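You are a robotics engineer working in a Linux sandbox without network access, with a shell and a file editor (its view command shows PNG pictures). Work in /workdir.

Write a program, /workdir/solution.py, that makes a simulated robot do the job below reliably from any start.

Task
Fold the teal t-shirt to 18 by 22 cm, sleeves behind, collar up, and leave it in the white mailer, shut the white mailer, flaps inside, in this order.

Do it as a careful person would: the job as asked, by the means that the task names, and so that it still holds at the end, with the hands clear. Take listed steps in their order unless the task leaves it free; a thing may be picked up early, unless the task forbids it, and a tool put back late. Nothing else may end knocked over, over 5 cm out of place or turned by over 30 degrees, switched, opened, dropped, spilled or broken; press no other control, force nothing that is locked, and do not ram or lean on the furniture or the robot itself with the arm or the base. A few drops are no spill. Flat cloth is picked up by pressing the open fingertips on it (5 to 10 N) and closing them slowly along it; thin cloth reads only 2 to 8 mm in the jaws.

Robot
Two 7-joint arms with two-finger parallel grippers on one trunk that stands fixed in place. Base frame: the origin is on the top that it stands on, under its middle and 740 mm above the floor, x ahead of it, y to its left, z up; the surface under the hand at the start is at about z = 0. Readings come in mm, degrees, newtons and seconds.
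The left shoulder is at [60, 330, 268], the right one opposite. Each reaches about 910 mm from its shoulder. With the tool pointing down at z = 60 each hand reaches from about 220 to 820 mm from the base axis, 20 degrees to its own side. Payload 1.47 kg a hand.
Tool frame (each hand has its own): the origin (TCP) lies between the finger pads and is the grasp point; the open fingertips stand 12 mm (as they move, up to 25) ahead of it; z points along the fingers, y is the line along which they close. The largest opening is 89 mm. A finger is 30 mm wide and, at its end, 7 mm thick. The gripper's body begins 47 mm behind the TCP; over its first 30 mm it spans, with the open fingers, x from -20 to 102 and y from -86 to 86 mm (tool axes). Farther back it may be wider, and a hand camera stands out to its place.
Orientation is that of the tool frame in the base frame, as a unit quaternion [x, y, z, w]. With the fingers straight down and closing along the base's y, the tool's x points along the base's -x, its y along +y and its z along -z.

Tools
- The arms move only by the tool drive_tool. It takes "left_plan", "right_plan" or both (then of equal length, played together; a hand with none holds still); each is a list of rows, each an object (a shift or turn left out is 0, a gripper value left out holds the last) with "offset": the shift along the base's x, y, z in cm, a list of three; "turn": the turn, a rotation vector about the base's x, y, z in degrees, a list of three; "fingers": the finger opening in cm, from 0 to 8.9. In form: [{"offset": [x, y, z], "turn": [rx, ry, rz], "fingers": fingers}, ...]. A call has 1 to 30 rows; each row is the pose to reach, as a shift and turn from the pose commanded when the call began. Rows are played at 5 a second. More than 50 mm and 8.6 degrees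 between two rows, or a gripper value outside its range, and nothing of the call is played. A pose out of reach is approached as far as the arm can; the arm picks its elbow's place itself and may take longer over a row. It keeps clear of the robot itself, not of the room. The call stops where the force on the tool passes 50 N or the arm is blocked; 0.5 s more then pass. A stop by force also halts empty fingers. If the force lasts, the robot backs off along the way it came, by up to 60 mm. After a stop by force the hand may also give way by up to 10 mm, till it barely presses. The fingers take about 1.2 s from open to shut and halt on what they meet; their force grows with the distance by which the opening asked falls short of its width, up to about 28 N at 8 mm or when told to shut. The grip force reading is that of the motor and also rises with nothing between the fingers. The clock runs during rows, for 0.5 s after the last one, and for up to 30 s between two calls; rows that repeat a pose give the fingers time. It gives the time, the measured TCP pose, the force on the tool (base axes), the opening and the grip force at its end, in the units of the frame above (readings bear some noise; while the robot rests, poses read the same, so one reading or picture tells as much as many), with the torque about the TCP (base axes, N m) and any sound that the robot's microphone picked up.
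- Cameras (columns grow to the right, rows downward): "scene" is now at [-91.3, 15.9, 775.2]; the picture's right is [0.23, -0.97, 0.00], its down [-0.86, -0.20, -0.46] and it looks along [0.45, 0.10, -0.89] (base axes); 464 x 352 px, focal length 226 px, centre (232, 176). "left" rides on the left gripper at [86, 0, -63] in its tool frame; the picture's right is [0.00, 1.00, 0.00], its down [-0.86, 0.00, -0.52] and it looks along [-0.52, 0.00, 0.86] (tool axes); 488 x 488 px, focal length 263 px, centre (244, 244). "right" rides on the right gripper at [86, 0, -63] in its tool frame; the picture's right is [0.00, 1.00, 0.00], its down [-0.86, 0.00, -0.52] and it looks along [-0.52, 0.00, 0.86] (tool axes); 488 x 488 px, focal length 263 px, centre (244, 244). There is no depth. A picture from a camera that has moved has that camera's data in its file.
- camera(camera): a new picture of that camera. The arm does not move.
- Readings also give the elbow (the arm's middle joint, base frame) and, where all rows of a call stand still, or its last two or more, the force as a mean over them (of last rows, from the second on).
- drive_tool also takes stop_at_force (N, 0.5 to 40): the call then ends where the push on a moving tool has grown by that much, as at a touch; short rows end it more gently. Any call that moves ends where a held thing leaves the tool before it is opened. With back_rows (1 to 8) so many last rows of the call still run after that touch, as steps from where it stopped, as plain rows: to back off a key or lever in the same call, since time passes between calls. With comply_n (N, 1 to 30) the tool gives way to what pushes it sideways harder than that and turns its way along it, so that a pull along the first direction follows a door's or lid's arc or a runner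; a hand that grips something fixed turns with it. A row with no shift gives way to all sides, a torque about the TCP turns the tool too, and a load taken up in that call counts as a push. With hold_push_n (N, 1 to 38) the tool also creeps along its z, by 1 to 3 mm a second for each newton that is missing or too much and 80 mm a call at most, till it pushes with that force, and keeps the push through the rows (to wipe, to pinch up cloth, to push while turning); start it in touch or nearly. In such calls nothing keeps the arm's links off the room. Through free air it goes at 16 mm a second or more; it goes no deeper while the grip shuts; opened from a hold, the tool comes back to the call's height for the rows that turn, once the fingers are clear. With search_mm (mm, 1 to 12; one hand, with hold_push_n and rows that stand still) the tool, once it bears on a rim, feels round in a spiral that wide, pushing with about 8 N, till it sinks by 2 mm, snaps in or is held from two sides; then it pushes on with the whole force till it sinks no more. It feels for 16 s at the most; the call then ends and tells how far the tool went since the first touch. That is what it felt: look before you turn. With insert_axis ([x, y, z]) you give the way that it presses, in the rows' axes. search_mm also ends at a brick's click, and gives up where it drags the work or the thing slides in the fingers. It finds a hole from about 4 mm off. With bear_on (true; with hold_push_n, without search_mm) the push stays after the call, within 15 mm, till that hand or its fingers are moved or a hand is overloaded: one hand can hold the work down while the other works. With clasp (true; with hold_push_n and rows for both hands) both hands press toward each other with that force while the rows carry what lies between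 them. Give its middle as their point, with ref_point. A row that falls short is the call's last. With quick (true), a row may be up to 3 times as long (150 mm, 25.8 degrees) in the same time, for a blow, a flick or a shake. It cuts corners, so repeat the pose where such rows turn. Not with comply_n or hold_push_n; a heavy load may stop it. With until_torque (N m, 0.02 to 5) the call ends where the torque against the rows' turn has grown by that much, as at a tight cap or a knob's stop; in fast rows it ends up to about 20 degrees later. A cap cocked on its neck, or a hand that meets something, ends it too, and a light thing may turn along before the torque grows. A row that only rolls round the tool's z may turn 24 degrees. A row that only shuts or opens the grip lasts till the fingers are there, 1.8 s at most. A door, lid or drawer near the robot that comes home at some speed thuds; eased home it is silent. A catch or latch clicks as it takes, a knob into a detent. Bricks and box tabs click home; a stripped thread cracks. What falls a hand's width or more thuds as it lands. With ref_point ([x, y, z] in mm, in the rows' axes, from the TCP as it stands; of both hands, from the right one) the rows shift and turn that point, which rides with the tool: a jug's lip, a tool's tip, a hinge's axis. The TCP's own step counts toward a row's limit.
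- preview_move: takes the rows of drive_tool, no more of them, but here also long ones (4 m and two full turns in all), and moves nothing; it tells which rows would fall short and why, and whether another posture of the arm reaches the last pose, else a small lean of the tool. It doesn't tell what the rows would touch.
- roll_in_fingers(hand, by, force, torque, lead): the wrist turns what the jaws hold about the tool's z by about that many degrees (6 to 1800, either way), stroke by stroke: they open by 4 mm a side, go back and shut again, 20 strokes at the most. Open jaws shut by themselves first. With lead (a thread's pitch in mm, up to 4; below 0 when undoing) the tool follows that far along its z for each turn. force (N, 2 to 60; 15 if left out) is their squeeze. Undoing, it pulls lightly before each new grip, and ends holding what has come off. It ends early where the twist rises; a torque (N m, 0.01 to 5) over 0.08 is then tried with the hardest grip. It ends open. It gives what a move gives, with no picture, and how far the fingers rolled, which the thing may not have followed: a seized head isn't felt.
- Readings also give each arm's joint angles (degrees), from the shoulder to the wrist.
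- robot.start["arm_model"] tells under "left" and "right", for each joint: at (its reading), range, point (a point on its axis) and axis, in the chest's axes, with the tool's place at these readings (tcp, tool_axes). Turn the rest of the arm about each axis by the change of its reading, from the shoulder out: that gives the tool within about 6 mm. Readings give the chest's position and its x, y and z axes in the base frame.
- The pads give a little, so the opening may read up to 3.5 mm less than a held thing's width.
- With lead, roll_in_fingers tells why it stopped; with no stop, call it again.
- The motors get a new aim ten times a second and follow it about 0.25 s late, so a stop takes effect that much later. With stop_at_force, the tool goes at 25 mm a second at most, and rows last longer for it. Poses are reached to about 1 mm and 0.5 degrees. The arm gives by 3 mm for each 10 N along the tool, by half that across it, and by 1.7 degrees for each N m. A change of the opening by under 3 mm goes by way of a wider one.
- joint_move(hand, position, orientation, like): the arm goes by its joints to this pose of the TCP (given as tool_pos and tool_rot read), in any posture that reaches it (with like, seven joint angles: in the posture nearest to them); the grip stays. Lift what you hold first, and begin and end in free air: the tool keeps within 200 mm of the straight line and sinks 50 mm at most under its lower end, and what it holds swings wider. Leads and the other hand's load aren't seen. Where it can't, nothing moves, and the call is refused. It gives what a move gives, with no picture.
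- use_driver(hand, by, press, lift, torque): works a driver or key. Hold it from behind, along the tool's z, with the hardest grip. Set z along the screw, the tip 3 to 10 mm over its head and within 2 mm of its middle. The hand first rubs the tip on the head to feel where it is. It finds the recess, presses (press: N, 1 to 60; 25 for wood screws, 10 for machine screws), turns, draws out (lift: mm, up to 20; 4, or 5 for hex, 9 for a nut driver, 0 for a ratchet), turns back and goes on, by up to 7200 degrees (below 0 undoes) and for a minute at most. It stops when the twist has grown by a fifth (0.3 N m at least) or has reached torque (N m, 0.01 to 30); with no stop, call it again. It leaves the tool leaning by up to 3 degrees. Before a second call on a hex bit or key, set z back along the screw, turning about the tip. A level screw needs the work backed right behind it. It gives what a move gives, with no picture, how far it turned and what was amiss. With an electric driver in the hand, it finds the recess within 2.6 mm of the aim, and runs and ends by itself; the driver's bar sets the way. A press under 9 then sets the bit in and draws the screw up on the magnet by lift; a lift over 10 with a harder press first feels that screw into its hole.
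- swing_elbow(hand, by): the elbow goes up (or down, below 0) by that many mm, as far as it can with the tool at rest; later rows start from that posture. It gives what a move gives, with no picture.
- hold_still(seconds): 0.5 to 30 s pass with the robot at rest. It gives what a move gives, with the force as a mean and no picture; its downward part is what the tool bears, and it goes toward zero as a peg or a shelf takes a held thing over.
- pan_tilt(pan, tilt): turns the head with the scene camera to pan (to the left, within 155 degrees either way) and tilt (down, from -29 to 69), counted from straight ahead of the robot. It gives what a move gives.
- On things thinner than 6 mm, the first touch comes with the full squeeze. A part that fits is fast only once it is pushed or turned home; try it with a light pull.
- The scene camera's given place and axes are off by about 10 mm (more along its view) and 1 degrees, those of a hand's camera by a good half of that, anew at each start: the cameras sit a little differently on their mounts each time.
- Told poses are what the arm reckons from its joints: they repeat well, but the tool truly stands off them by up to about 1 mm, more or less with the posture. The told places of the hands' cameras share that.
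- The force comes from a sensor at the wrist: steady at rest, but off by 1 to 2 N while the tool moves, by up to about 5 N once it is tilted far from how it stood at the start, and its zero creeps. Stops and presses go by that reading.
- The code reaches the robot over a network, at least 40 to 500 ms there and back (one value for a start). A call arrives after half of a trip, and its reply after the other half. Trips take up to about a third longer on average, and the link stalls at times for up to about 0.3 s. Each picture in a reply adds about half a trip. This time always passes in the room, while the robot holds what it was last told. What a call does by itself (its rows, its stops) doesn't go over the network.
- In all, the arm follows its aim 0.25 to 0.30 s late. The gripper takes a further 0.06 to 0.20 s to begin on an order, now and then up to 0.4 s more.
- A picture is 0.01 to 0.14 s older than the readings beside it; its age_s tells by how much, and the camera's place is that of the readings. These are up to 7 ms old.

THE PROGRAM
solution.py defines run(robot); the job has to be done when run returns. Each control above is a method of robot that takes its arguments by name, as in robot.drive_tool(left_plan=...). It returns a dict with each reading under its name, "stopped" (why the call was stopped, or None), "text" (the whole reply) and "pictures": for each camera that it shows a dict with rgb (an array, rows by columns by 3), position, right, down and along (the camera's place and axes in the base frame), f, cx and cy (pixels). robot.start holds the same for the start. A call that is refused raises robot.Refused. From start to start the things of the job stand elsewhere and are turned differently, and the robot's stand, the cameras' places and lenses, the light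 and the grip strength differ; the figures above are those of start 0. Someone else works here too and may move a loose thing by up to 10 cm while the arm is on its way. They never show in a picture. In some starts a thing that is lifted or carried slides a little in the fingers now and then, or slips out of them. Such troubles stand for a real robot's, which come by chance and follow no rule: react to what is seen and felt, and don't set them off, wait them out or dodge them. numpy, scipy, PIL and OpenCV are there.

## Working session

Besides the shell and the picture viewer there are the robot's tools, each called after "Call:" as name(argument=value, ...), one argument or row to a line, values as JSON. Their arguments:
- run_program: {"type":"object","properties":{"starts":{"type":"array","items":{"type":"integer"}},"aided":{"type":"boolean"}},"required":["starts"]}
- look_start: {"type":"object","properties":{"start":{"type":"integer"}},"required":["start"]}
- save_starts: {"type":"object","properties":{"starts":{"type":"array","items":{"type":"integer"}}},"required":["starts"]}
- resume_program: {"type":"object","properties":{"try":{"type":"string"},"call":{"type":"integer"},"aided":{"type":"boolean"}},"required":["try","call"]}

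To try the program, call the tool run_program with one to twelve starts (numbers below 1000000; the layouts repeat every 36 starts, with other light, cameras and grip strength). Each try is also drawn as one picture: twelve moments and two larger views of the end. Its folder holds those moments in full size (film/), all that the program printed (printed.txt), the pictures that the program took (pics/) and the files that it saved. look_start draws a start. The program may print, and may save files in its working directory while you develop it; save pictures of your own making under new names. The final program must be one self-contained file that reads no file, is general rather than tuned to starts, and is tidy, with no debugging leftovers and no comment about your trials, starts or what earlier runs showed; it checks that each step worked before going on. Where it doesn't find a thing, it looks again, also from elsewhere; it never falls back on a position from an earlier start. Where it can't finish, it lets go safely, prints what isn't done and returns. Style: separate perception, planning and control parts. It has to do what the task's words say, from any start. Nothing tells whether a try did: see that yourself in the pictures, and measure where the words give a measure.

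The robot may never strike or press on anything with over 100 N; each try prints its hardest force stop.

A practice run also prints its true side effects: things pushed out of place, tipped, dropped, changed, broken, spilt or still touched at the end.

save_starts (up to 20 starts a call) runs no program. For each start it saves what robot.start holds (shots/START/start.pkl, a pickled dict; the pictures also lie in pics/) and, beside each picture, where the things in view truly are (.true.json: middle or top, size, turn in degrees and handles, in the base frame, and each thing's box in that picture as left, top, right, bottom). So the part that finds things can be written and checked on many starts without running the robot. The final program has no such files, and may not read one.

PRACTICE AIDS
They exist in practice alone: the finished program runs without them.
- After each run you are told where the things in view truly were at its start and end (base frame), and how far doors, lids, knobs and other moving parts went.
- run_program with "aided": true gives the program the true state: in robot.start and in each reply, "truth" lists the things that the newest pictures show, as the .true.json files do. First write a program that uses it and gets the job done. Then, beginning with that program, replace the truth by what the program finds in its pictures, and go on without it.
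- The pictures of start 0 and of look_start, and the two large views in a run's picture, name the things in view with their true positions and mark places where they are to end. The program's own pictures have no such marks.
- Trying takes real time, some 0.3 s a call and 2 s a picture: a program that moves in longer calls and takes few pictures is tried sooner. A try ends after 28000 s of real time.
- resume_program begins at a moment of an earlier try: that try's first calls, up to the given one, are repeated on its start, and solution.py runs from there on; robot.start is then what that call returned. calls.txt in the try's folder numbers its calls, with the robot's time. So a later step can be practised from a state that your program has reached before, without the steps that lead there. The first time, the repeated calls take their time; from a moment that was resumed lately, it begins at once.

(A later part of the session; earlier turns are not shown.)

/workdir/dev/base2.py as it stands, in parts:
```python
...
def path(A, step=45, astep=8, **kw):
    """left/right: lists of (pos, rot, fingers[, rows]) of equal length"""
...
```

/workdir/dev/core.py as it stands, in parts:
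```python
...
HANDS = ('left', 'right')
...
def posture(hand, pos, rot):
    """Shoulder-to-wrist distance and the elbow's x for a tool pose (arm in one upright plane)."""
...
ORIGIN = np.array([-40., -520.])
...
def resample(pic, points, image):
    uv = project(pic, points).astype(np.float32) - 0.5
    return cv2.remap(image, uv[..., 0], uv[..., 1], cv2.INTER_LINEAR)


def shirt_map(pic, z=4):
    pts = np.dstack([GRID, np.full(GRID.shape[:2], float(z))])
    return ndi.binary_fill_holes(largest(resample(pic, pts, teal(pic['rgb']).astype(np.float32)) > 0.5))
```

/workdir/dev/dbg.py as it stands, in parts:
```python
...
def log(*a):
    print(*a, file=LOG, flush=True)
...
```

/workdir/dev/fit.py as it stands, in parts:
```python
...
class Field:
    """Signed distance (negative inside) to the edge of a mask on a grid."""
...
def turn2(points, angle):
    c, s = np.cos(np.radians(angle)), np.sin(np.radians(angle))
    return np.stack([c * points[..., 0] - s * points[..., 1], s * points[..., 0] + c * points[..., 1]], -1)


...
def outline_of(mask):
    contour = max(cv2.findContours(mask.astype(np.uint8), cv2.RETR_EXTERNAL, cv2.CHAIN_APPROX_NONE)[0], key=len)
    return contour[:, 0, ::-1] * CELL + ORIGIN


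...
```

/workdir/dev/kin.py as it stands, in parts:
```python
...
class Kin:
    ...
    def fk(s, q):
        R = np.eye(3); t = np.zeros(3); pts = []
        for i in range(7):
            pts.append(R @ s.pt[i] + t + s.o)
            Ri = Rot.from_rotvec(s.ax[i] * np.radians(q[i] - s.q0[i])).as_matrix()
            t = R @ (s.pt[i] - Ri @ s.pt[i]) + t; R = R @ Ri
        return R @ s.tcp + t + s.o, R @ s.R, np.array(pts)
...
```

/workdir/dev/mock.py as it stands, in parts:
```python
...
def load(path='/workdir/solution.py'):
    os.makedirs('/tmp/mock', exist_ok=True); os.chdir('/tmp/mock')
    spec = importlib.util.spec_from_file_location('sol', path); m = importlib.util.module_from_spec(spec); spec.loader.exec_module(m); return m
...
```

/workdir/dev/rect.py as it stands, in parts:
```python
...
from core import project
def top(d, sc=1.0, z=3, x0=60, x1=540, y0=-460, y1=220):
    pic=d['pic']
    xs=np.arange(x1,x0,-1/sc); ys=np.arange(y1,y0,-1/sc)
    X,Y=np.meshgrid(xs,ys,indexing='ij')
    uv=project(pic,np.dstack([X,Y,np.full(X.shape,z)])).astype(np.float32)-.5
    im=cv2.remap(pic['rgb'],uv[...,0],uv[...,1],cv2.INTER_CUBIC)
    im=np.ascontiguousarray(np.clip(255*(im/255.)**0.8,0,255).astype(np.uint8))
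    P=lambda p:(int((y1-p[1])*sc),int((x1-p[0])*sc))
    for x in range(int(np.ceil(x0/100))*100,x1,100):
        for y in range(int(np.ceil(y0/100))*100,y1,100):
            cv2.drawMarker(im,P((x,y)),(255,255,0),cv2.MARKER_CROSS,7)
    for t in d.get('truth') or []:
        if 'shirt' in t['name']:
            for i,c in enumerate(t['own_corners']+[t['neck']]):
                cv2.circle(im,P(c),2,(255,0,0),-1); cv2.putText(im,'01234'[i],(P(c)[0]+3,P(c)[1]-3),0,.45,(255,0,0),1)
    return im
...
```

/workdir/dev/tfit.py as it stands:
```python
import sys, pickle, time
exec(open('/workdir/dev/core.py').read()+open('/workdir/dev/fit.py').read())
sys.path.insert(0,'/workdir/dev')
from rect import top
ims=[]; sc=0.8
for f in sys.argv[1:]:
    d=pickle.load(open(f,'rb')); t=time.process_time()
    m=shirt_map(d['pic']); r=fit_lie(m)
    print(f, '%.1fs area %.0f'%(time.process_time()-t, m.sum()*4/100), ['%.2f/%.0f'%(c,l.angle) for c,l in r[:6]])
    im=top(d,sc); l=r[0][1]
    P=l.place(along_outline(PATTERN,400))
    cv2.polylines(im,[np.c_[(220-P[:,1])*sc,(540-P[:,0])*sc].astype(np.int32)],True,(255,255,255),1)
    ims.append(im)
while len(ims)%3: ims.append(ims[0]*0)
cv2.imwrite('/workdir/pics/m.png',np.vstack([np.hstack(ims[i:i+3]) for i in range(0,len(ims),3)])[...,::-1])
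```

```bash
cd /workdir; cat > dev/cl.sh <<'E'
#!/bin/bash
# compact log
for d in "$@"; do echo "== $d"; grep -v '^down\|^survey\|^PIC\|^joint\|^box\|^slide\|^hang\|^trail\|^both\|^lift\|^tip' $d/log.txt | sed -e 's/stopped in row [0-9]* (\([a-z]*\) hand): the force on the tool changed by as much as was as/FS/' -e 's/ real[0-9]*//' -e 's/array(//g; s/np.float64//g; s/\([0-9]\.[0-9][0-9]\)[0-9]*/\1/g' | cut -c1-150; done
E
chmod +x dev/cl.sh; dev/cl.sh runs/014_start1 runs/014_start0; python3 dev/rect.py pics/m.png 4 0.6 runs/014_start[0135]/p*right_top.pkl
```

```text
== runs/014_start1
FIT 1.92 326,-41,323,143,-285 print 0.0 missing 100624 None
shut t29  L 399,250,320 F0,-0,0 o44.1 R 212,-157,29 F-0,-2,10 o4.8
shut t44  L 289,-106,27 F1,0,7 o2.7 R 350,-470,130 F0,0,-0 o4.5
stretch t51 FS L 399,130,420 F0,-2,0 o2.7 R 400,-330,420 F0,2,-0 o4.5
lay t55  L 234,135,38 F0,-1,0 o2.7 R 234,-317,38 F0,1,-0 o4.5
FIT 0.68 196,-100,191,0,205 print 0.0 missing 69600 None
shut t68  L 400,250,320 F0,-0,-0 o44.4 R 222,115,27 F-0,0,6 o4.5
shut t83  L 353,-120,30 F1,0,9 o4.8 R 350,-469,130 F-0,0,0 o3.9
stretch t89 FS L 400,111,421 F0,-2,0 o4.8 R 400,-310,419 F-0,2,-0 o3.9
lay t94  L 221,135,39 F0,-1,1 o4.8 R 221,-278,38 F0,1,0 o3.9
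FIT 1.17 239,-71,146,4,197 print 0.0 missing 71984 None
shut t107  L 400,249,319 F0,0,0 o43.5 R 237,-316,30 F-1,-1,11 o4.5
shut t124  L 254,-40,27 F2,0,8 o3.6 R 350,-470,131 F0,0,-0 o3.9
stretch t131  L 400,159,419 F0,-2,0 o3.3 R 400,-360,421 F0,2,-0 o3.9
lay t136  L 236,134,37 F0,-1,0 o3.3 R 236,-378,39 F0,1,-0 o3.9
FIT 0.40 264,-123,127,-2,216 print 0.0 missing 48640 ('shoulders', [311.37,  80.06]), [ 462.60, -134.67]), (262.0))
shut t151  L 313,77,27 F-2,0,11 o3.9 R 464,-134,27 F-1,-1,6 o3.3
stretch t157 FS L 390,109,500 F0,-2,-0 o3.9 R 390,-171,501 F0,2,-0 o3.3
holes 0 of 8472
turn t163  L 456,-80,35 F-3,-0,0 o3.9 R 185,-79,37 F3,0,1 o3.3
swap t168  L 250,101,170 F0,0,0 o44.1 R 420,-170,170 F0,0,-0 o43.2
shut t177  L 184,-78,27 F1,1,9 o3.9 R 458,-74,27 F0,1,6 o4.8
stretch t184  L 390,129,500 F0,-1,-0 o3.6 R 390,-189,500 F0,1,-0 o4.8
holes 168 of 7115
lay t190  L 114,130,38 F0,-0,0 o3.6 R 115,-180,39 F0,-0,-0 o4.8
FIT 0.29 190,10,273,-2,88 print 0.0 missing 28336 ('hem', [ 410.53, -110.76]), [400.76, 164.53]), (259.0))
shut t207  L 403,164,27 F-0,-0,8 o3.9 R 412,-110,27 F-1,0,8 o3.9
stretch t213 stopped in row 1 (right hand): the force on the tool changed by as much as was a L 390,118,499 F0,-2,-0 o3.6 R 390,-177,500 F0,2,-0 o3.9
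holes 0 of 8009
lay t220  L 80,119,39 F0,-1,0 o3.6 R 80,-169,38 F0,1,-0 o3.6
FIT 0.63 241,-31,91,-0,53 print 5304.0 missing 15072 ('shoulders', [397.37, 102.97]), [ 404.03, -163.74]), (262.0))
shut t235  L 398,102,27 F-1,-0,6 o3.3 R 406,-163,27 F-1,-0,9 o3.9
stretch t242 stopped in row 1 (right hand): the force on the tool changed by as much as was a L 390,115,500 F0,-2,-0 o3.3 R 391,-173,499 F0,2,-1 o3.6
holes 485 of 8333
lay t248  L 100,115,39 F1,-1,0 o3.3 R 99,-166,38 F0,1,-0 o3.6
== runs/014_start0
FIT 1.82 314,-55,323,143,-284 print 0.0 missing 99104 None
shut t35  L 399,250,320 F0,-0,-0 o44.0 R 201,-170,30 F2,0,9 o4.5
shut t54  L 295,-78,28 F2,-0,6 o3.9 R 350,-470,130 F0,0,0 o3.9
stretch t60 FS L 399,137,420 F-0,-2,-0 o3.9 R 400,-336,420 F0,2,-0 o3.9
lay t65  L 237,135,38 F-0,-1,-0 o3.6 R 236,-331,37 F0,1,0 o3.9
FIT 0.15 244,-151,335,1,195 print 0.0 missing 40736 ('hem', [447.54, -24.83]), [217.90, 108.88]), (259.0))
shut t82  L 220,105,28 F-2,-1,12 o4.5 R 449,-24,27 F0,0,7 o4.5
stretch t89 stopped in row 1 (right hand): the force on the tool changed by as much as was a L 390,119,500 F-0,-3,-0 o3.9 R 390,-180,499 F0,3,-0 o3.9
holes 0 of 9508
lay t96  L 80,120,38 F-0,-1,-0 o3.9 R 79,-172,38 F0,1,0 o3.9
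FIT 0.53 263,-35,87,-164,-394 print 5200.0 missing 11488 ('hem', [ 61.27, 112.57  ]), [  57.42  , -168.72]), (259.0))
shut t111  L 61,108,28 F1,-1,9 o4.5 R 54,-161,30 F2,1,8 o3.9
stretch t118 FS L 390,118,500 F0,-2,-0 o4.5 R 389,-179,500 F0,2,-1 o3.9
holes 0 of 9095
lay t124  L 79,120,38 F-0,-0,-0 o4.5 R 80,-170,38 F0,0,0 o3.9
FIT 0.38 224,-34,88,1,29 print 5412.0 missing 9520 ('shoulders', [386.74,  56.14 ]), [ 391.65, -138.65]), (202.0))
shut t137  L 389,55,27 F0,-1,7 o3.1 R 393,-138,26 F0,-0,6 o3.1
stretch t143 FS L 389,78,500 F0,-2,-0 o3.1 R 390,-139,500 F0,2,-0 o3.1
holes 533 of 8501
lay t149  L 101,80,38 F0,-0,0 o3.1 R 100,-130,38 F1,0,-0 o3.1
FIT 0.74 261,-85,195,93,-215 print 0.0 missing 29680 None
shut t164  L 400,250,319 F-0,-0,0 o43.1 R 455,98,26 F-0,-1,5 o4.5
shut t182  L 340,-23,29 F1,-1,10 o5.9 R 350,-469,131 F0,-0,-1 o4.5
stretch t189 FS L 400,148,419 F-0,-2,-0 o5.9 R 400,-349,420 F0,1,-1 o4.5
lay t194  L 238,135,39 F0,-1,1 o5.9 R 239,-354,39 F0,0,-1 o4.5
FIT 0.61 199,-93,147,7,164 print 0.0 missing 71328 None
   !! the right upper arm leant on something, up to 219 N
shut t208  L 400,250,321 F0,-0,-0 o44.0 R 246,-342,149 F0,-1,-0 o0.0
```

View /workdir/pics/m.png

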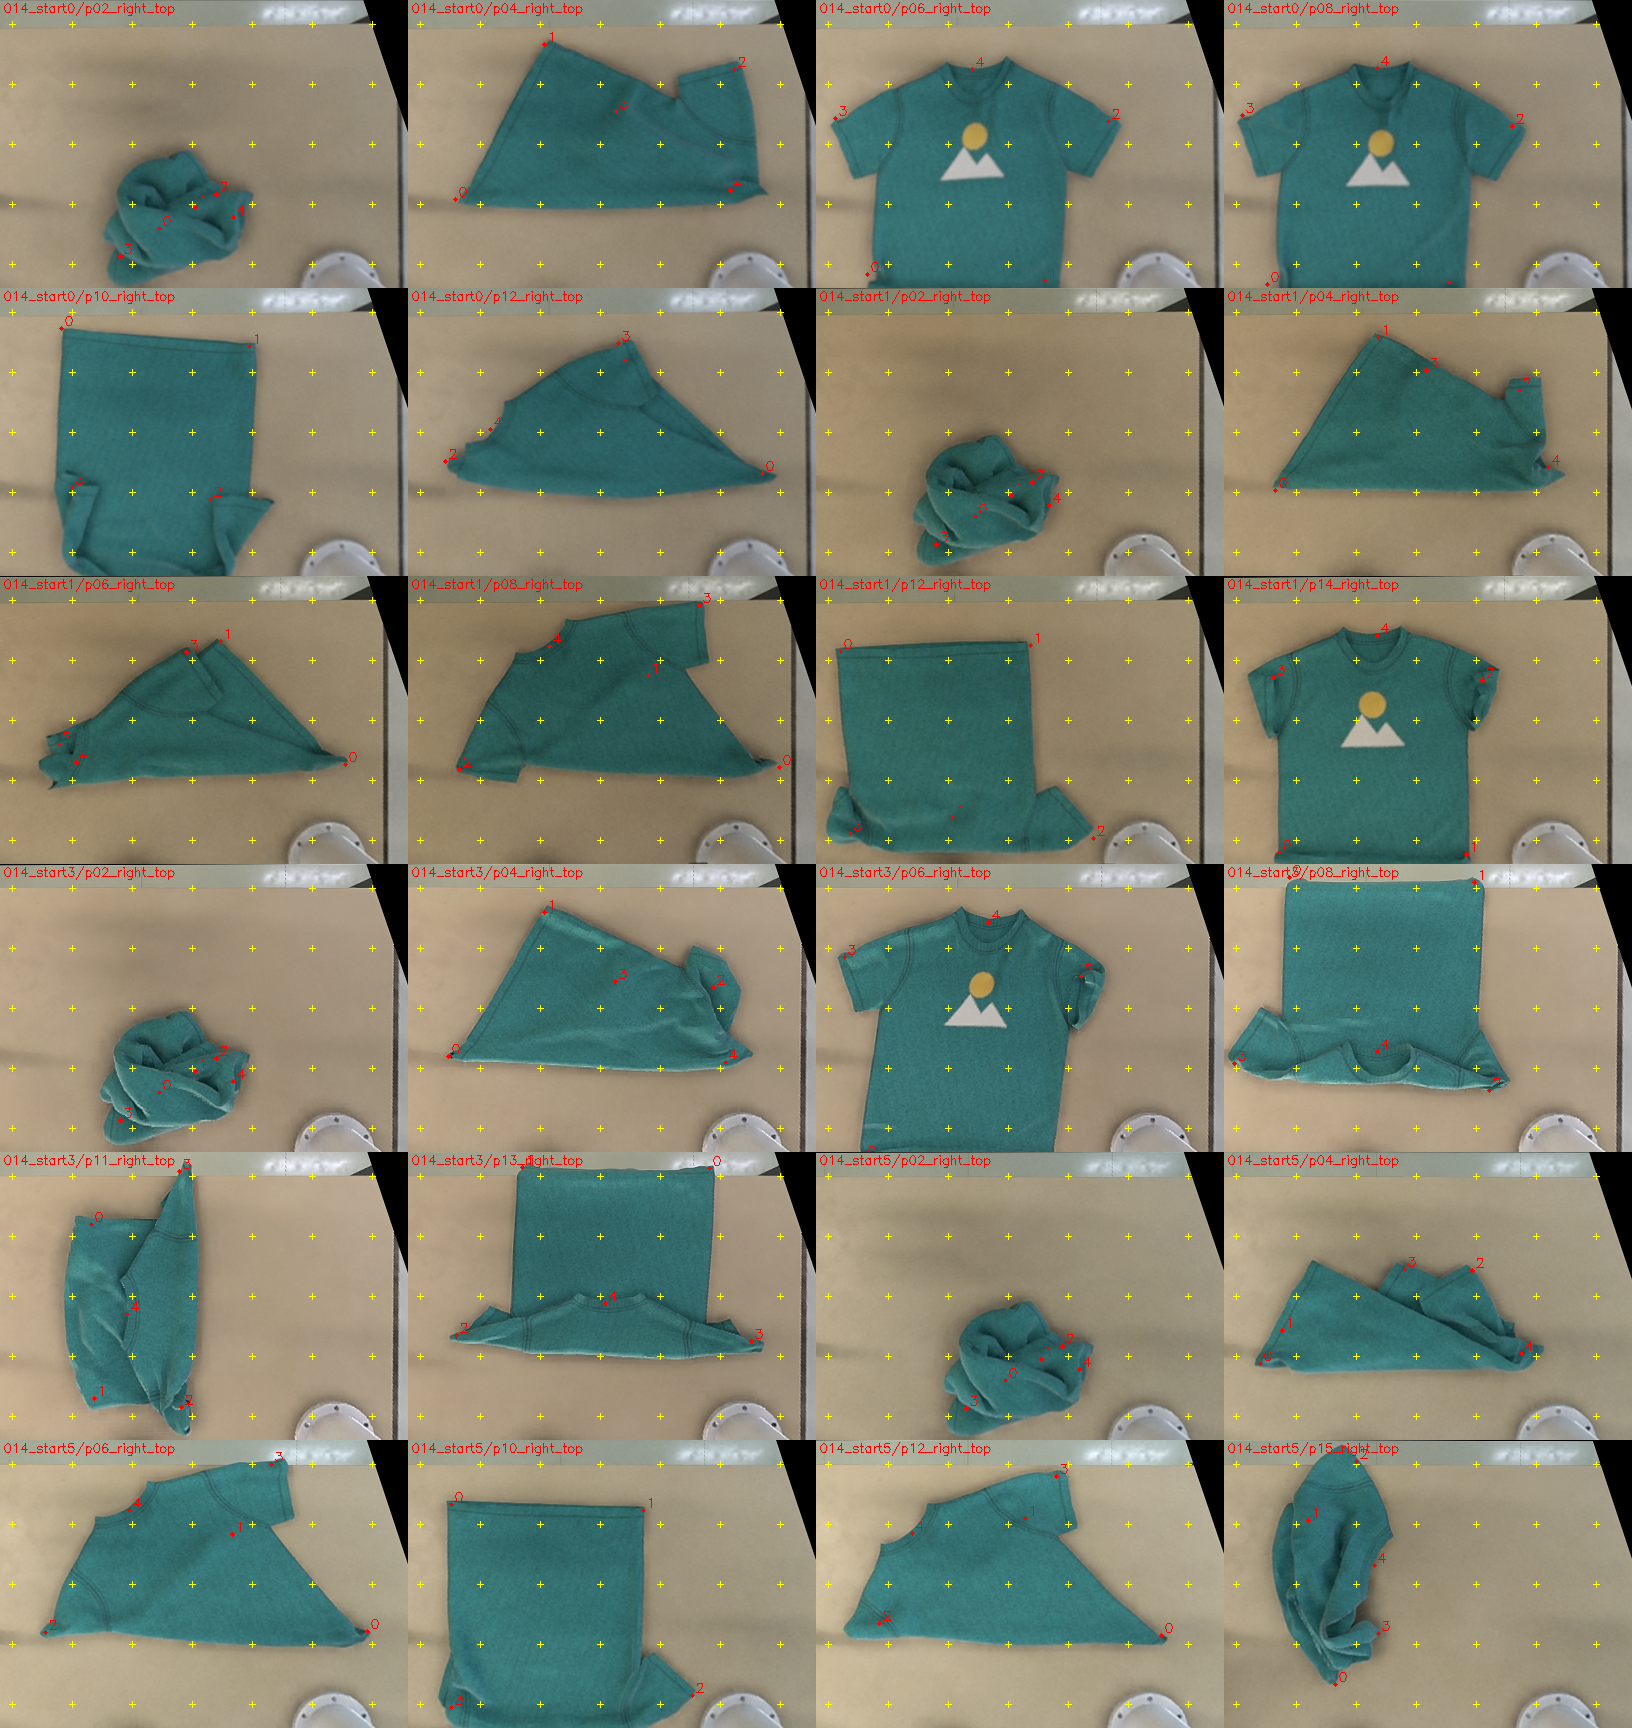

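```bash
cd /workdir && python3 - <<'E'
import pickle,numpy as np
from scipy.spatial.transform import Rotation as Rot
exec(open('dev/core.py').read())
R=pickle.load(open('runs/014_start0/rec.pkl','rb'))
for r in R[-4:]:
    print(r['time_s'],r['right_tool_pos'],Rot.from_quat(r['right_tool_rot']).apply([0,0,1]).round(2),r['right_elbow'],r['right_joint angles'],posture('right',r['right_tool_pos'],Rot.from_quat(r['right_tool_rot'])),r['stopped'])
# how well does the planar model predict the elbow
for s in (0,1,3,5):
    R=pickle.load(open('runs/014_start%d/rec.pkl'%s,'rb'))
    for h in HANDS:
        e=np.array([[r[h+'_elbow'][0],posture(h,r[h+'_tool_pos'],Rot.from_quat(r[h+'_tool_rot']))[1],r[h+'_joint angles'][2]] for r in R])
        print(s,h,'min elbow',e[:,0].min(),'model err',(e[:,0]-e[:,1]).min().round(),(e[:,0]-e[:,1]).max().round(),'q3',e[:,2].min(),e[:,2].max())
E
dev/cl.sh runs/014_start3 runs/014_start5 | grep -v '^shut\|^stretch\|^lay'
sed -i 's/x0=60, x1=540, y0=-460, y1=220/x0=20, x1=540, y0=-420, y1=260/' dev/rect.py; sed -i 's/(220-P/(260-P/' dev/tfit.py
python3 dev/rect.py pics/m.png 2 1.3 runs/014_start0/p06*top.pkl runs/014_start0/p08*top.pkl
```

```text
194.5 [238.6, -354.2, 38.9] [-0.26  0.   -0.97] [-31.0, -513.9, 482.9] [49.9, -46.3, -70.1, 169.7, -51.6, 62.8, 101.7] (np.float64(172.13487220261374), np.float64(-5.061574511319989)) None
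199.0 [276.3, -39.8, 403.7] [ 0.17  0.   -0.98] [96.8, -429.9, 546.1] [97.7, -29.7, -26.7, 113.2, -22.5, 90.7, 72.5] (np.float64(455.2456549651745), np.float64(19.904975711087964)) None
206.7 [246.0, -341.9, 149.3] [-0.06  0.56 -0.83] [-164.1, -499.1, 367.0] [27.3, -74.6, -64.9, 164.3, -27.5, 79.6, 96.5] (np.float64(216.76786619465412), np.float64(-50.61833616336703)) stopped in row 22 (right hand): the arm was blocked (upper arm on something outside); the commanded pose is now the measured one
208.5 [245.9, -341.7, 149.2] [-0.06  0.56 -0.83] [-165.2, -499.2, 367.0] [27.2, -74.7, -64.8, 164.4, -27.5, 79.6, 96.5] (np.float64(216.53569506118427), np.float64(-50.81377829036067)) None
0 left min elbow -23.0 model err -81.0 44.0 q3 -19.6 48.8
0 right min elbow -165.2 model err -114.0 77.0 q3 -70.1 52.2
1 left min elbow -56.0 model err -58.0 56.0 q3 -5.5 47.3
1 right min elbow -55.9 model err -113.0 70.0 q3 -13.9 72.3
3 left min elbow -59.9 model err -52.0 68.0 q3 -17.9 47.6
3 right min elbow -33.2 model err -87.0 18.0 q3 -47.5 52.2
5 left min elbow -43.2 model err -91.0 163.0 q3 -7.9 141.4
5 right min elbow -172.0 model err -231.0 68.0 q3 -152.7 52.6
== runs/014_start3
FIT 1.85 322,-44,324,144,-286 print 16.0 missing 99616 None
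FIT 0.41 179,-133,29,-2,205 print 0.0 missing 80880 ('hem', [230.20, 124.08]), [442.69, -17.96]), (259.0))
holes 0 of 9025
FIT 0.52 248,-44,81,-6,36 print 4964.0 missing 6448 ('shoulders', [404.56, 100.73]), [ 362.01, -241.60 ]), (332.0))
holes 515 of 10327
FIT 0.40 273,-24,266,-3,180 print 0.0 missing 30848 ('shoulders', [ 211.48, -218.60]), [222.04, 182.68]), (392.33))
holes 0 of 9155
turn t130  L 531,-80,35 F-4,0,0 o3.9 R 107,-79,38 F4,1,2 o5.1
swap t135  L 250,101,170 F0,0,-0 o44.1 R 421,-170,170 F-0,0,0 o44.1
FIT 1.01 296,-128,8,94,-135 print 0.0 missing 74048 None
FIT 0.33 274,-112,268,-2,210 print 0.0 missing 42672 ('shoulders', [ 227.66, -318.37]), [246.87,  97.42]), (412.0))
holes 0 of 9396
turn t203  L 530,-82,35 F-4,1,0 o5.1 R 109,-79,37 F4,0,0 o5.9
swap t208  L 251,101,170 F0,0,-0 o44.5 R 420,-170,171 F-0,0,0 o44.1
holes 168 of 9433
== runs/014_start5
FIT 1.80 315,-99,321,141,-308 print 0.0 missing 98704 None
FIT 1.21 175,-68,179,1,175 print 0.0 missing 76944 None
FIT 0.24 269,-119,129,-3,216 print 0.0 missing 44240 ('shoulders', [311.41 ,  89.09]), [ 473.10, -123.85]), (262.0))
holes 0 of 7867
turn t125  L 460,-80,35 F-4,-0,1 o3.4 R 180,-78,38 F4,-0,1 o3.4
swap t130  L 250,101,170 F-0,-0,0 o43.7 R 421,-171,170 F-0,-0,-0 o43.3
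holes 407 of 7020
FIT 0.71 228,-14,266,178,-432 print 0.0 missing 11504 None
FIT 0.29 153,-76,224,-1,203 print 0.0 missing 83280 ('shoulders', [444.37, -66.90]), [294.20, 120.74]), (242.23))
holes 0 of 7274
turn t221 stopped in row 21 (right hand): the arm was blocked (upper arm on something outs L 439,25,143 F-4,0,-3 o3.4 R 199,26,152 F3,-0,-1 o3.0
   !! the right upper arm leant on something, up to 58 N
swap t223 stopped in row 3 (right hand): the arm was blocked; the commanded pose is now th L 442,25,145 F-1,0,-2 o43.7 R 199,25,148 F0,0,0 o43.3
   !! the right upper arm leant on something, up to 29 N
   !! left hand out of reach, approached as far as the arm can: row 5 (row 5: the arm would meet the other arm; short by 12.0 mm and 1.0 degrees)
   !! right hand out of reach, approached as far as the arm can: row 5 (row 5: the arm would meet the other arm; short by 11.0 mm and 4.0 degrees)
FIT 1.57 321,172,226,-120,-314 print 0.0 missing 93184 None
```

View /workdir/pics/m.png

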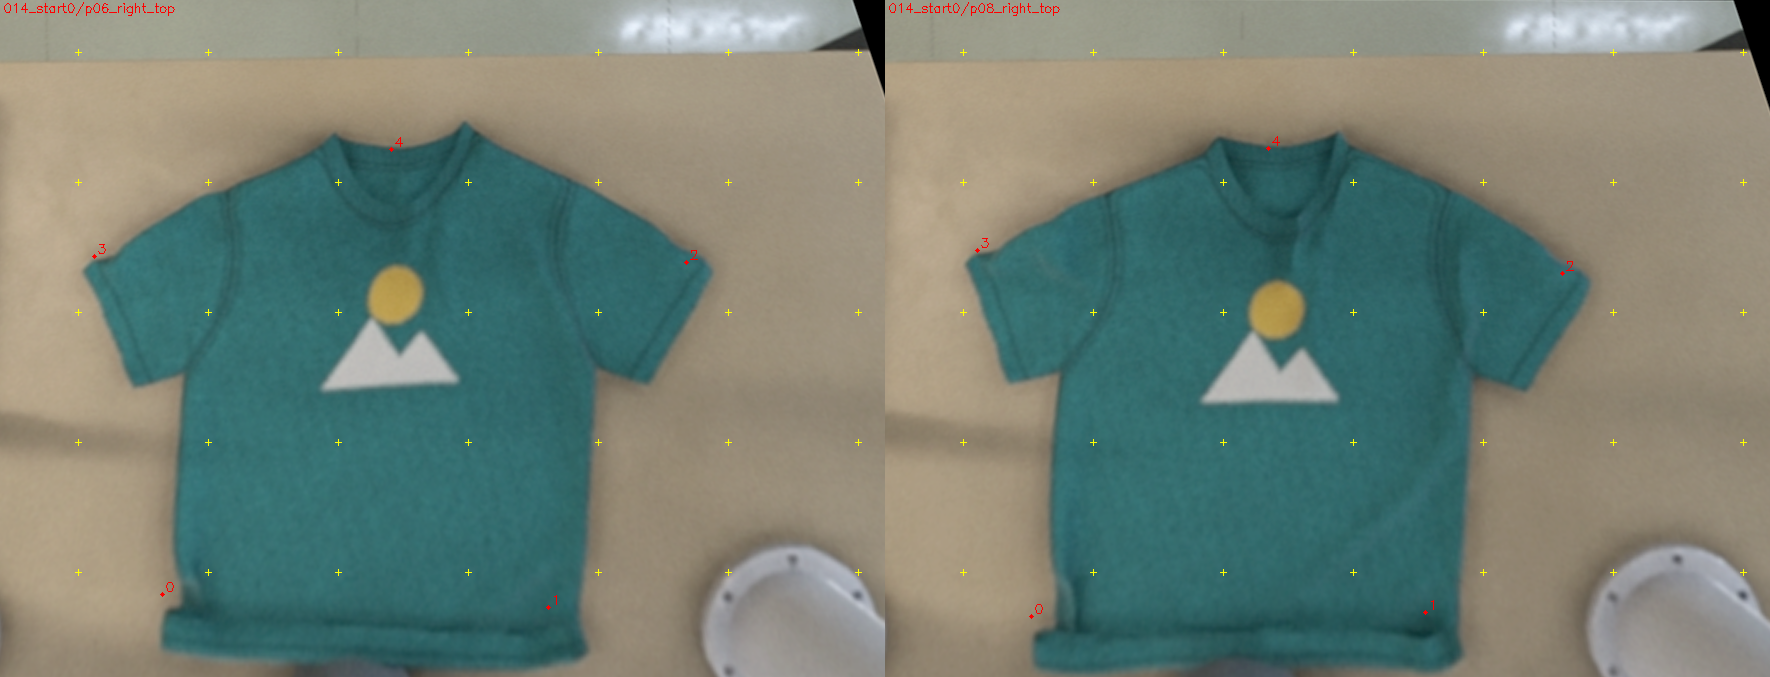

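```bash
cd /workdir && cat > dev/sw.py <<'E'
import pickle,numpy as np,sys,re
sys.path.insert(0,'/workdir/dev')
from kin import Kin
s=pickle.load(open('/workdir/shots/0/start.pkl','rb'))
K={h:Kin(s,h) for h in ('left','right')}
def swivel(h,q):
    p,R,pts=K[h].fk(q); S,E,W=pts[1],pts[3],pts[5]
    a=(W-S)/np.linalg.norm(W-S); up=np.array([0,0,1.])-a[2]*a; up/=np.linalg.norm(up)
    return np.degrees(np.arctan2(np.cross(up,E-S)@a,(E-S)@up)), np.linalg.norm(W-S)
if __name__=='__main__':
    d=sys.argv[1]; R=pickle.load(open(d+'/rec.pkl','rb'))
    tags=[l.split()[0] for l in open(d+'/log.txt') if re.match(r'[\w-]+ t\d+ ',l)]
    out=[]
    for t,r in zip(tags,R):
        if t in('shut','stretch'): continue
        out.append('%s%.0f '%(t,r['time_s'])+' '.join('%s%+.0f/%.0f/%.0f'%(h[0],*swivel(h,r[h+'_joint angles']),r[h+'_elbow'][0]) for h in K))
    for i in range(0,len(out),3): print(' | '.join('%-46s'%o for o in out[i:i+3]))
E
python3 dev/sw.py runs/014_start0; echo; python3 dev/sw.py runs/014_start5
```

```text
joint4 l-2/442/16 r-7/455/-6                   | joint7 l+3/489/9 r-7/455/-6                    | box15 l+1/269/87 r-7/455/-6                   
slide21 l+7/404/-23 r-7/455/-6                 | survey24 l+7/404/-22 r-17/454/-33              | down29 l+7/404/-22 r-13/176/-13               
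hang39 l+8/464/-14 r+5/609/110                 | trail45 l-11/505/151 r+10/270/-8               | down48 l-10/396/178 r+10/270/-8               
both57 l+6/523/52 r+5/479/-6                   | lay65 l+7/191/17 r+5/170/-6                    | survey71 l+0/405/-15 r-11/453/-14             
down76 l+2/196/55 r+2/418/196                  | lift86 l-2/582/89 r-3/566/58                   | lay96 l-3/177/59 r-2/174/33                   
survey103 l+2/404/-18 r-6/455/2                | down109 l+16/181/-19 r-19/184/-29              | lift115 l+1/582/85 r+0/566/61                 
lay124 l+4/176/23 r+1/174/43                   | survey129 l-10/406/-3 r+0/456/21               | down134 l-1/353/157 r-1/309/140               
lift141 l-0/594/101 r+1/574/74                 | lay149 l+9/183/11 r-0/174/37                   | survey153 l-13/407/2 r+3/455/28               
down158 l-13/406/1 r-6/505/189                 | hang170 l-12/464/-3 r-5/611/96                 | trail176 l-2/506/123 r+60/295/-64             
down179 l-2/373/154 r+60/295/-64               | both186 l+0/525/64 r+49/488/63                 | lay194 l+2/188/35 r+43/192/-31                
survey199 l-10/407/-4 r+23/459/97              | down207 l-10/407/-4 r+71/220/-164             

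joint4 l+17/397/-22 r-7/454/-6                 | joint6 l+0/490/10 r-7/454/-6                   | box14 l-0/300/116 r-7/454/-6                  
slide19 l+5/403/-22 r-7/454/-6                 | survey22 l+5/403/-22 r-17/455/-31              | down26 l+5/403/-22 r-15/182/-13               
hang33 l+6/462/-15 r+5/611/113                 | trail39 l-10/506/147 r+9/271/-5                | down42 l-10/465/192 r+9/271/-5                
both48 l+3/524/57 r+4/481/-4                   | lay55 l+6/180/15 r+2/170/-3                    | survey59 l-4/404/-12 r-10/454/-12             
down64 l-4/404/-12 r+5/422/130                 | hang74 l-4/462/-11 r-4/607/104                 | hang75 l-4/462/-11 r-2/610/99                 
trail81 l-4/506/132 r+45/286/-58               | down84 l-5/337/143 r+44/286/-58                | both94 l+3/525/58 r+37/484/35                 
lay102 l+5/189/24 r+31/185/-36                 | survey106 l-5/405/-10 r+11/456/57              | down111 l-1/274/115 r-11/388/163              
lift117 l+1/584/86 r+9/566/73                  | turn125 l-7/496/225 r-1/201/51                 | swap130 l+11/269/-43 r+11/353/82              
down133 l-9/352/139 r-14/403/151               | lift140 l+1/579/81 r+14/564/76                 | lay148 l+3/178/26 r+16/167/81                 
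survey155 l+11/405/-24 r+20/458/88             | down159 l+11/404/-25 r-20/518/136              | hang170 l+13/462/-16 r-27/611/66              
trail176 l-15/505/163 r-11/271/36              | down179 l-8/342/158 r-11/271/36                | both188 l+7/524/51 r-28/482/-3                
lay196 l+8/190/12 r-17/175/7                   | survey201 l+1/406/-16 r-66/464/-114            | down205 l+2/239/84 r-52/416/54                
lift214 l+2/587/89 r-62/574/46                 | turn221 l-5/434/152 r-75/363/-172              | swap223 l-5/435/153 r-74/361/-171             
down227 l-53/404/267 r-61/378/-117             | survey233 l-59/418/102 r-64/462/-114           | down237 l-59/418/102 r-50/340/-138            
hang247 l-55/471/71 r-64/617/49                | trail252 l+14/509/78 r-21/276/59               | down255 l+24/484/50 r-21/276/59               
both261 l-23/527/115 r-40/486/11               | lay268 l-17/174/91 r+28/177/46                
```

```bash
cd /workdir && python3 - <<'E'
import pickle,numpy as np
for s,ts in ((0,(39,45,170,176)),(5,(33,39,74,75,81,170,176,196,201))):
    for r in pickle.load(open('runs/014_start%d/rec.pkl'%s,'rb')):
        if any(abs(r['time_s']-t)<0.51 for t in ts): print(s,r['time_s'],np.round(r['right_tool_pos']),np.round(r['right_joint angles']), np.round(r['left_joint angles']))
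r=pickle.load(open('runs/014_start0/rec.pkl','rb'))
print([x['text'] for x in r if abs(x['time_s']-176)<.6][0][:900])
E
grep -n 'tip' runs/014_start0/log.txt; sed -n 1,12p runs/014_start0/calls.txt | cut -c1-200
```

```text
0 38.7 [350.  90. 546.] [ 27.   5.  31.  63.  -4.  95. 148.] [ -8. -25.  11. 112.   5.  93.  92.]
0 44.8 [ 350. -470.  130.] [ -2. -22. -25. 155. -13.  47.  74.] [  9.  13.  49. 101. -10.  71. 151.]
0 170.1 [351.  90. 546.] [ 84.   6. -33.  62.   4.  95. 143.] [ 30. -26. -16. 112.  -7.  93. 104.]
0 176.1 [ 350. -469.  131.] [ 49. -60. -69. 150. -57.  74. 109.] [ 45.   9.   9. 101.  -1.  70. 144.]
5 33.0 [351.  90. 546.] [ 26.   6.  33.  63.  -4.  95. 148.] [ -5. -25.   8. 112.   3.  92.  93.]
5 38.9 [ 351. -469.  130.] [ -3. -22. -23. 154. -12.  46.  73.] [ 13.  12.  45. 101.  -9.  71. 150.]
5 74.3 [350. 100. 504.] [ 72.   8. -18.  65.   2.  96. 144.] [ 15. -25.  -6. 112.  -2.  92.  99.]
5 75.4 [350.  90. 546.] [ 71.   5. -18.  63.   2.  95. 144.] [ 15. -25.  -6. 112.  -2.  92.  99.]
5 81.3 [ 350. -470.  130.] [ 40. -46. -64. 152. -47.  62. 101.] [ 31.  10.  24. 101.  -4.  71. 146.]
5 170.0 [350.  89. 545.] [118.  16. -83.  62.  21.  98. 134.] [-17. -26.  17. 112.   7.  92.  88.]
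5 175.9 [ 350. -471.  130.] [ 128.   23. -153.  154.   14.   47.   53.] [  1.  15.  59. 101. -14.  71. 154.]
5 196.4 [ 237. -365.   38.] [ 140.   27. -140.  173.   22.   46.   46.] [ 23. -17.  30. 170.  19.  26. 104.]
5 200.7 [277. -40. 403.] [ 156.   52. -134.  112.   32.   97.   19.] [ 11. -25.   1. 126.   1.  79.  72.]
time_s: 176.1
left_tool_pos: [370.7, -88.5, 259.6]
left_tool_rot: [0.706, 0.708, -0.002, -0.002]
left_force: [-0.4, 0.2, -0.5]
left_ft_torque: [-0.03, -0.06, 0.0]
left_opening: 88.8
left_finger_force: 0.0
left_joint angles: [44.9, 9.1, 9.1, 100.8, -1.2, 70.4, 144.4]
left_elbow: [122.9, 255.0, 548.9]
right_tool_pos: [350.3, -469.1, 131.1]
right_tool_rot: [0.708, -0.706, 0.0, 0.001]
right_force: [0.0, -0.4, -0.2]
right_ft_torque: [0.08, 0.0, 0.0]
right_opening: 4.5
right_finger_force: 7.6
right_joint angles: [48.6, -59.7, -68.7, 149.6, -56.9, 74.0, 109.1]
right_elbow: [-64.2, -545.1, 431.9]
left joints allow a turn about the tool's z of: [320.0, -30.0]
right joints allow a turn about the tool's z of: [100.0, -300.0]
chest position: [-0.0, 0.0, 267.9]
chest axes: [[1.0, 0.0, 0.0], [0.0, 1.0, 0.0], [0.0, 0.0, 1.0]]
head pan, tilt: [-4.0, 49.9]
9:tip 216,-198 [ 0.51 -0.86]
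15:tip 284,-62 [-0.51  0.86]
54:tip 470,112 [0.75 0.66]
60:tip 342,-4 [0.27 0.96]
69:tip 226,-388 [-0.17 -0.99]
1 4.3 s joint_move
2 6.7 s joint_move
3 8.2 s pan_tilt
4 8.6 s camera
5 10.3 s pan_tilt
6 15.0 s drive_tool
7 21.1 s drive_tool
8 23.9 s drive_tool
9 24.3 s camera
10 28.7 s drive_tool
11 34.6 s drive_tool
12 38.7 s drive_tool
```

```bash
cd /workdir && sed -i 's/^HALF = .*/HALF = np.array([[0, 15], [30, 11], [50, 0], [133, 44], [245, 120], [194, 203], [157, 188], [157, 425]], float)/; s/^MIDDLE = .*/MIDDLE = np.array([0., 205.])/' dev/fit.py && cat > dev/them.py <<'E'
import sys, pickle, time
exec(open('/workdir/dev/core.py').read()+open('/workdir/dev/fit.py').read())
def stitch(pic, outline, i, j):
    n=len(outline); seg=outline[np.arange(i, j if j>i else j+n)%n]
    seg=ndi.gaussian_filter1d(seg,6,axis=0,mode='nearest')
    t=np.gradient(seg,axis=0); t/=np.linalg.norm(t,axis=1)[:,None]+1e-9
    k=len(seg)//8; seg,t=seg[k:-k],t[k:-k]
    return seg,t
for f in sys.argv[1:]:
    d=pickle.load(open(f,'rb')); pic=d['pic']; m=shirt_map(pic); o=outline_of(m); F=Field(m,ORIGIN)
    T=[t for t in d['truth'] if 'shirt' in t['name']][0]; H=np.array(T['own_corners'])[:2,:2]
    poly=cv2.approxPolyDP(o.astype(np.float32),12,True)[:,0]
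    idx=[int(np.argmin(np.linalg.norm(o-p,axis=1))) for p in poly]
    g=np.log(pic['rgb'][...,1:].astype(np.float32).sum(-1)+5)
    for a,b,i,j in zip(poly,np.roll(poly,-1,0),idx,np.roll(idx,-1)):
        L=np.linalg.norm(b-a)
        if L<170: continue
        seg,t=stitch(pic,o,i,j); nrm=turn2(t,90)
        if F(seg+6*nrm).mean()>0: nrm=-nrm
        ds=np.arange(0,31.,1); P=seg[:,None]+ds[None,:,None]*nrm[:,None]
        prof=resample(pic,np.dstack([P,np.full(P.shape[:2],4.)]),g)
        pm=prof.mean(0); dip=np.minimum(pm[:-10],pm[10:])-pm[5:-5]
        ish=max(min(np.linalg.norm(H-a,axis=1)),min(np.linalg.norm(H-b,axis=1)))<45
        k=np.argmax(dip[2:])+2
        print(f[5:-8].replace('_right',''),'%3.0f'%L,'HEM' if ish else '   ','dip %.3f at %d'%(dip[k],k+5), ' '.join('%3.0f'%(100*v) for v in (pm-pm[-5:].mean())[4:26:2]))
E
python3 dev/them.py runs/014_start[0135]/p*right_top.pkl runs/013_start*/p*right_top.pkl | awk '{ if ($0 ~ /HEM/ || $4+0>0.015) print }'
```

```text
014_start0/p04 220     dip 0.018 at 17   3   1  -1  -3  -4  -5  -6  -6  -5  -4  -2
014_start0/p04 304 HEM dip 0.100 at 16   1   2   1   0  -2  -7 -11  -7  -2  -0   0
014_start0/p04 229     dip 0.028 at 25  14  14  13  12  11   9   7   4   2  -1  -2
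014_start0/p08 318 HEM dip -0.014 at 25   7   8  12  16  18  20  20  18  15  10   4
014_start0/p10 315 HEM dip 0.086 at 18   5   7   6   5   3  -1  -6  -8  -3   1   1
014_start0/p12 205     dip 0.103 at 13   2   0  -1  -5 -12 -12  -6  -3  -2  -2  -1
014_start0/p12 284     dip 0.019 at 11   2   0  -1  -1  -2  -1   0   1   1   1   0
014_start1/p04 300 HEM dip 0.134 at 15   4   4   4   3  -2 -12  -9  -1   1   1   0
014_start1/p06 255 HEM dip 0.146 at 13   3   3   3  -1 -12  -9  -0   2   3   2   1
014_start1/p12 312 HEM dip 0.093 at 19 -18  -7  -2  -1  -1  -2  -4  -9 -11  -6  -1
014_start1/p14 310 HEM dip 0.064 at 25  13  16  18  17  15  13  11   8   2  -3  -5
014_start3/p04 295 HEM dip 0.155 at 13   2   1   1   0 -11 -15  -5  -0   0   0  -0
014_start3/p08 312 HEM dip 0.004 at 12  -3  -1  -0  -0  -1   0   2   4   3   3   3
014_start3/p13 306 HEM dip -0.018 at 7  -9  -8  -6  -5  -4  -2   1   3   5   4   4
014_start5/p04 190     dip 0.115 at 12   1   1  -0  -5 -12  -8  -2  -0  -0  -1  -1
014_start5/p10 322 HEM dip 0.129 at 17  -5  -2  -1  -1  -1  -3 -11 -13  -6  -1   0
013_start2/p06 180     dip 0.016 at 23  13   8   1  -2  -2  -3  -4  -4  -5  -6  -5
013_start4/p06 187     dip 0.021 at 12   8   1  -7  -9  -9  -8  -7  -6  -5  -3  -2
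013_start5/p08 209     dip 0.018 at 14  20  20  20  21  19  19  20  21  20  18  14
013_start5/p08 211 HEM dip 0.148 at 13   4   3   3  -1 -12 -10  -1   2   2   1   1
```

```bash
cd /workdir && sed -i 's/sc=0.8/sc=0.5/; s/%3/%5/; s/i:i+3/i:i+5/; s/len(ims),3/len(ims),5/' dev/tfit.py && python3 dev/tfit.py $(ls runs/014_start[0135]/p*right_top.pkl | grep -v p02) runs/013_start[05]/p*right_top.pkl | cut -c6-140
```

```text
014_start0/p04_right_top.pkl 0.4s area 987 ['0.21/334', '0.21/335', '0.21/26', '0.21/27', '0.42/187', '0.42/187']
014_start0/p06_right_top.pkl 0.5s area 1360 ['0.21/88', '0.44/89', '0.45/89', '0.47/88', '0.77/235', '0.77/235']
014_start0/p08_right_top.pkl 0.5s area 1353 ['0.28/88', '0.44/88', '0.45/89', '0.47/88', '0.84/235', '0.90/230']
014_start0/p10_right_top.pkl 0.5s area 1313 ['0.40/265', '0.51/267', '0.52/267', '0.68/69', '0.69/108', '0.76/198']
014_start0/p12_right_top.pkl 0.4s area 770 ['0.40/227', '0.41/147', '0.57/134', '0.59/73', '0.65/300', '0.65/49']
014_start1/p04_right_top.pkl 0.5s area 788 ['0.41/327', '0.41/31', '0.47/174', '1.11/242', '1.11/89', '1.23/283']
014_start1/p06_right_top.pkl 0.4s area 671 ['0.70/159', '0.70/226', '1.10/6', '1.43/262', '1.43/166', '1.43/166']
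014_start1/p08_right_top.pkl 0.5s area 960 ['0.20/127', '0.20/127', '0.59/275', '1.12/89', '1.13/16', '1.14/165']
014_start1/p12_right_top.pkl 0.5s area 1163 ['0.37/272', '0.93/123', '0.93/4', '0.98/274', '1.01/68', '1.04/286']
014_start1/p14_right_top.pkl 0.5s area 1288 ['0.55/90', '0.55/91', '0.56/83', '0.56/90', '0.59/98', '0.74/295']
014_start3/p04_right_top.pkl 0.4s area 859 ['0.16/328', '0.16/28', '0.38/173', '0.51/108', '1.03/88', '1.03/242']
014_start3/p06_right_top.pkl 0.5s area 1405 ['0.26/81', '0.39/82', '0.40/82', '0.43/82', '0.74/291', '0.91/8']
014_start3/p08_right_top.pkl 0.4s area 1191 ['0.27/266', '0.86/54', '0.97/119', '0.97/356', '0.98/180', '0.99/274']
014_start3/p11_right_top.pkl 0.4s area 690 ['0.88/173', '0.88/2', '0.90/151', '0.91/6', '0.98/153', '1.08/233']
014_start3/p13_right_top.pkl 0.5s area 1076 ['0.21/267', '0.77/55', '0.80/120', '1.04/87', '1.12/266', '1.13/272']
014_start5/p04_right_top.pkl 0.4s area 610 ['1.13/180', '1.19/-3', '1.29/157', '1.39/180', '1.41/0', '1.46/18']
014_start5/p06_right_top.pkl 0.5s area 1030 ['0.16/130', '0.61/146', '0.62/279', '1.19/281', '1.21/11', '1.26/86']
014_start5/p10_right_top.pkl 0.5s area 1347 ['0.31/267', '0.61/268', '0.61/268', '0.61/269', '0.63/269', '0.73/118']
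014_start5/p12_right_top.pkl 0.5s area 910 ['0.13/222', '0.13/136', '0.52/282', '1.22/258', '1.28/88', '1.32/158']
014_start5/p15_right_top.pkl 0.4s area 501 ['1.47/244', '1.56/338', '1.56/255', '1.59/97', '1.59/13', '1.63/100']
013_start0/p08_right_top.pkl 0.5s area 919 ['0.30/49', '0.70/262', '0.75/23', '1.06/91', '1.11/254', '1.22/243']
013_start5/p08_right_top.pkl 0.5s area 867 ['0.24/337', '0.24/24', '0.34/187', '0.99/92', '0.99/250', '1.07/278']
```

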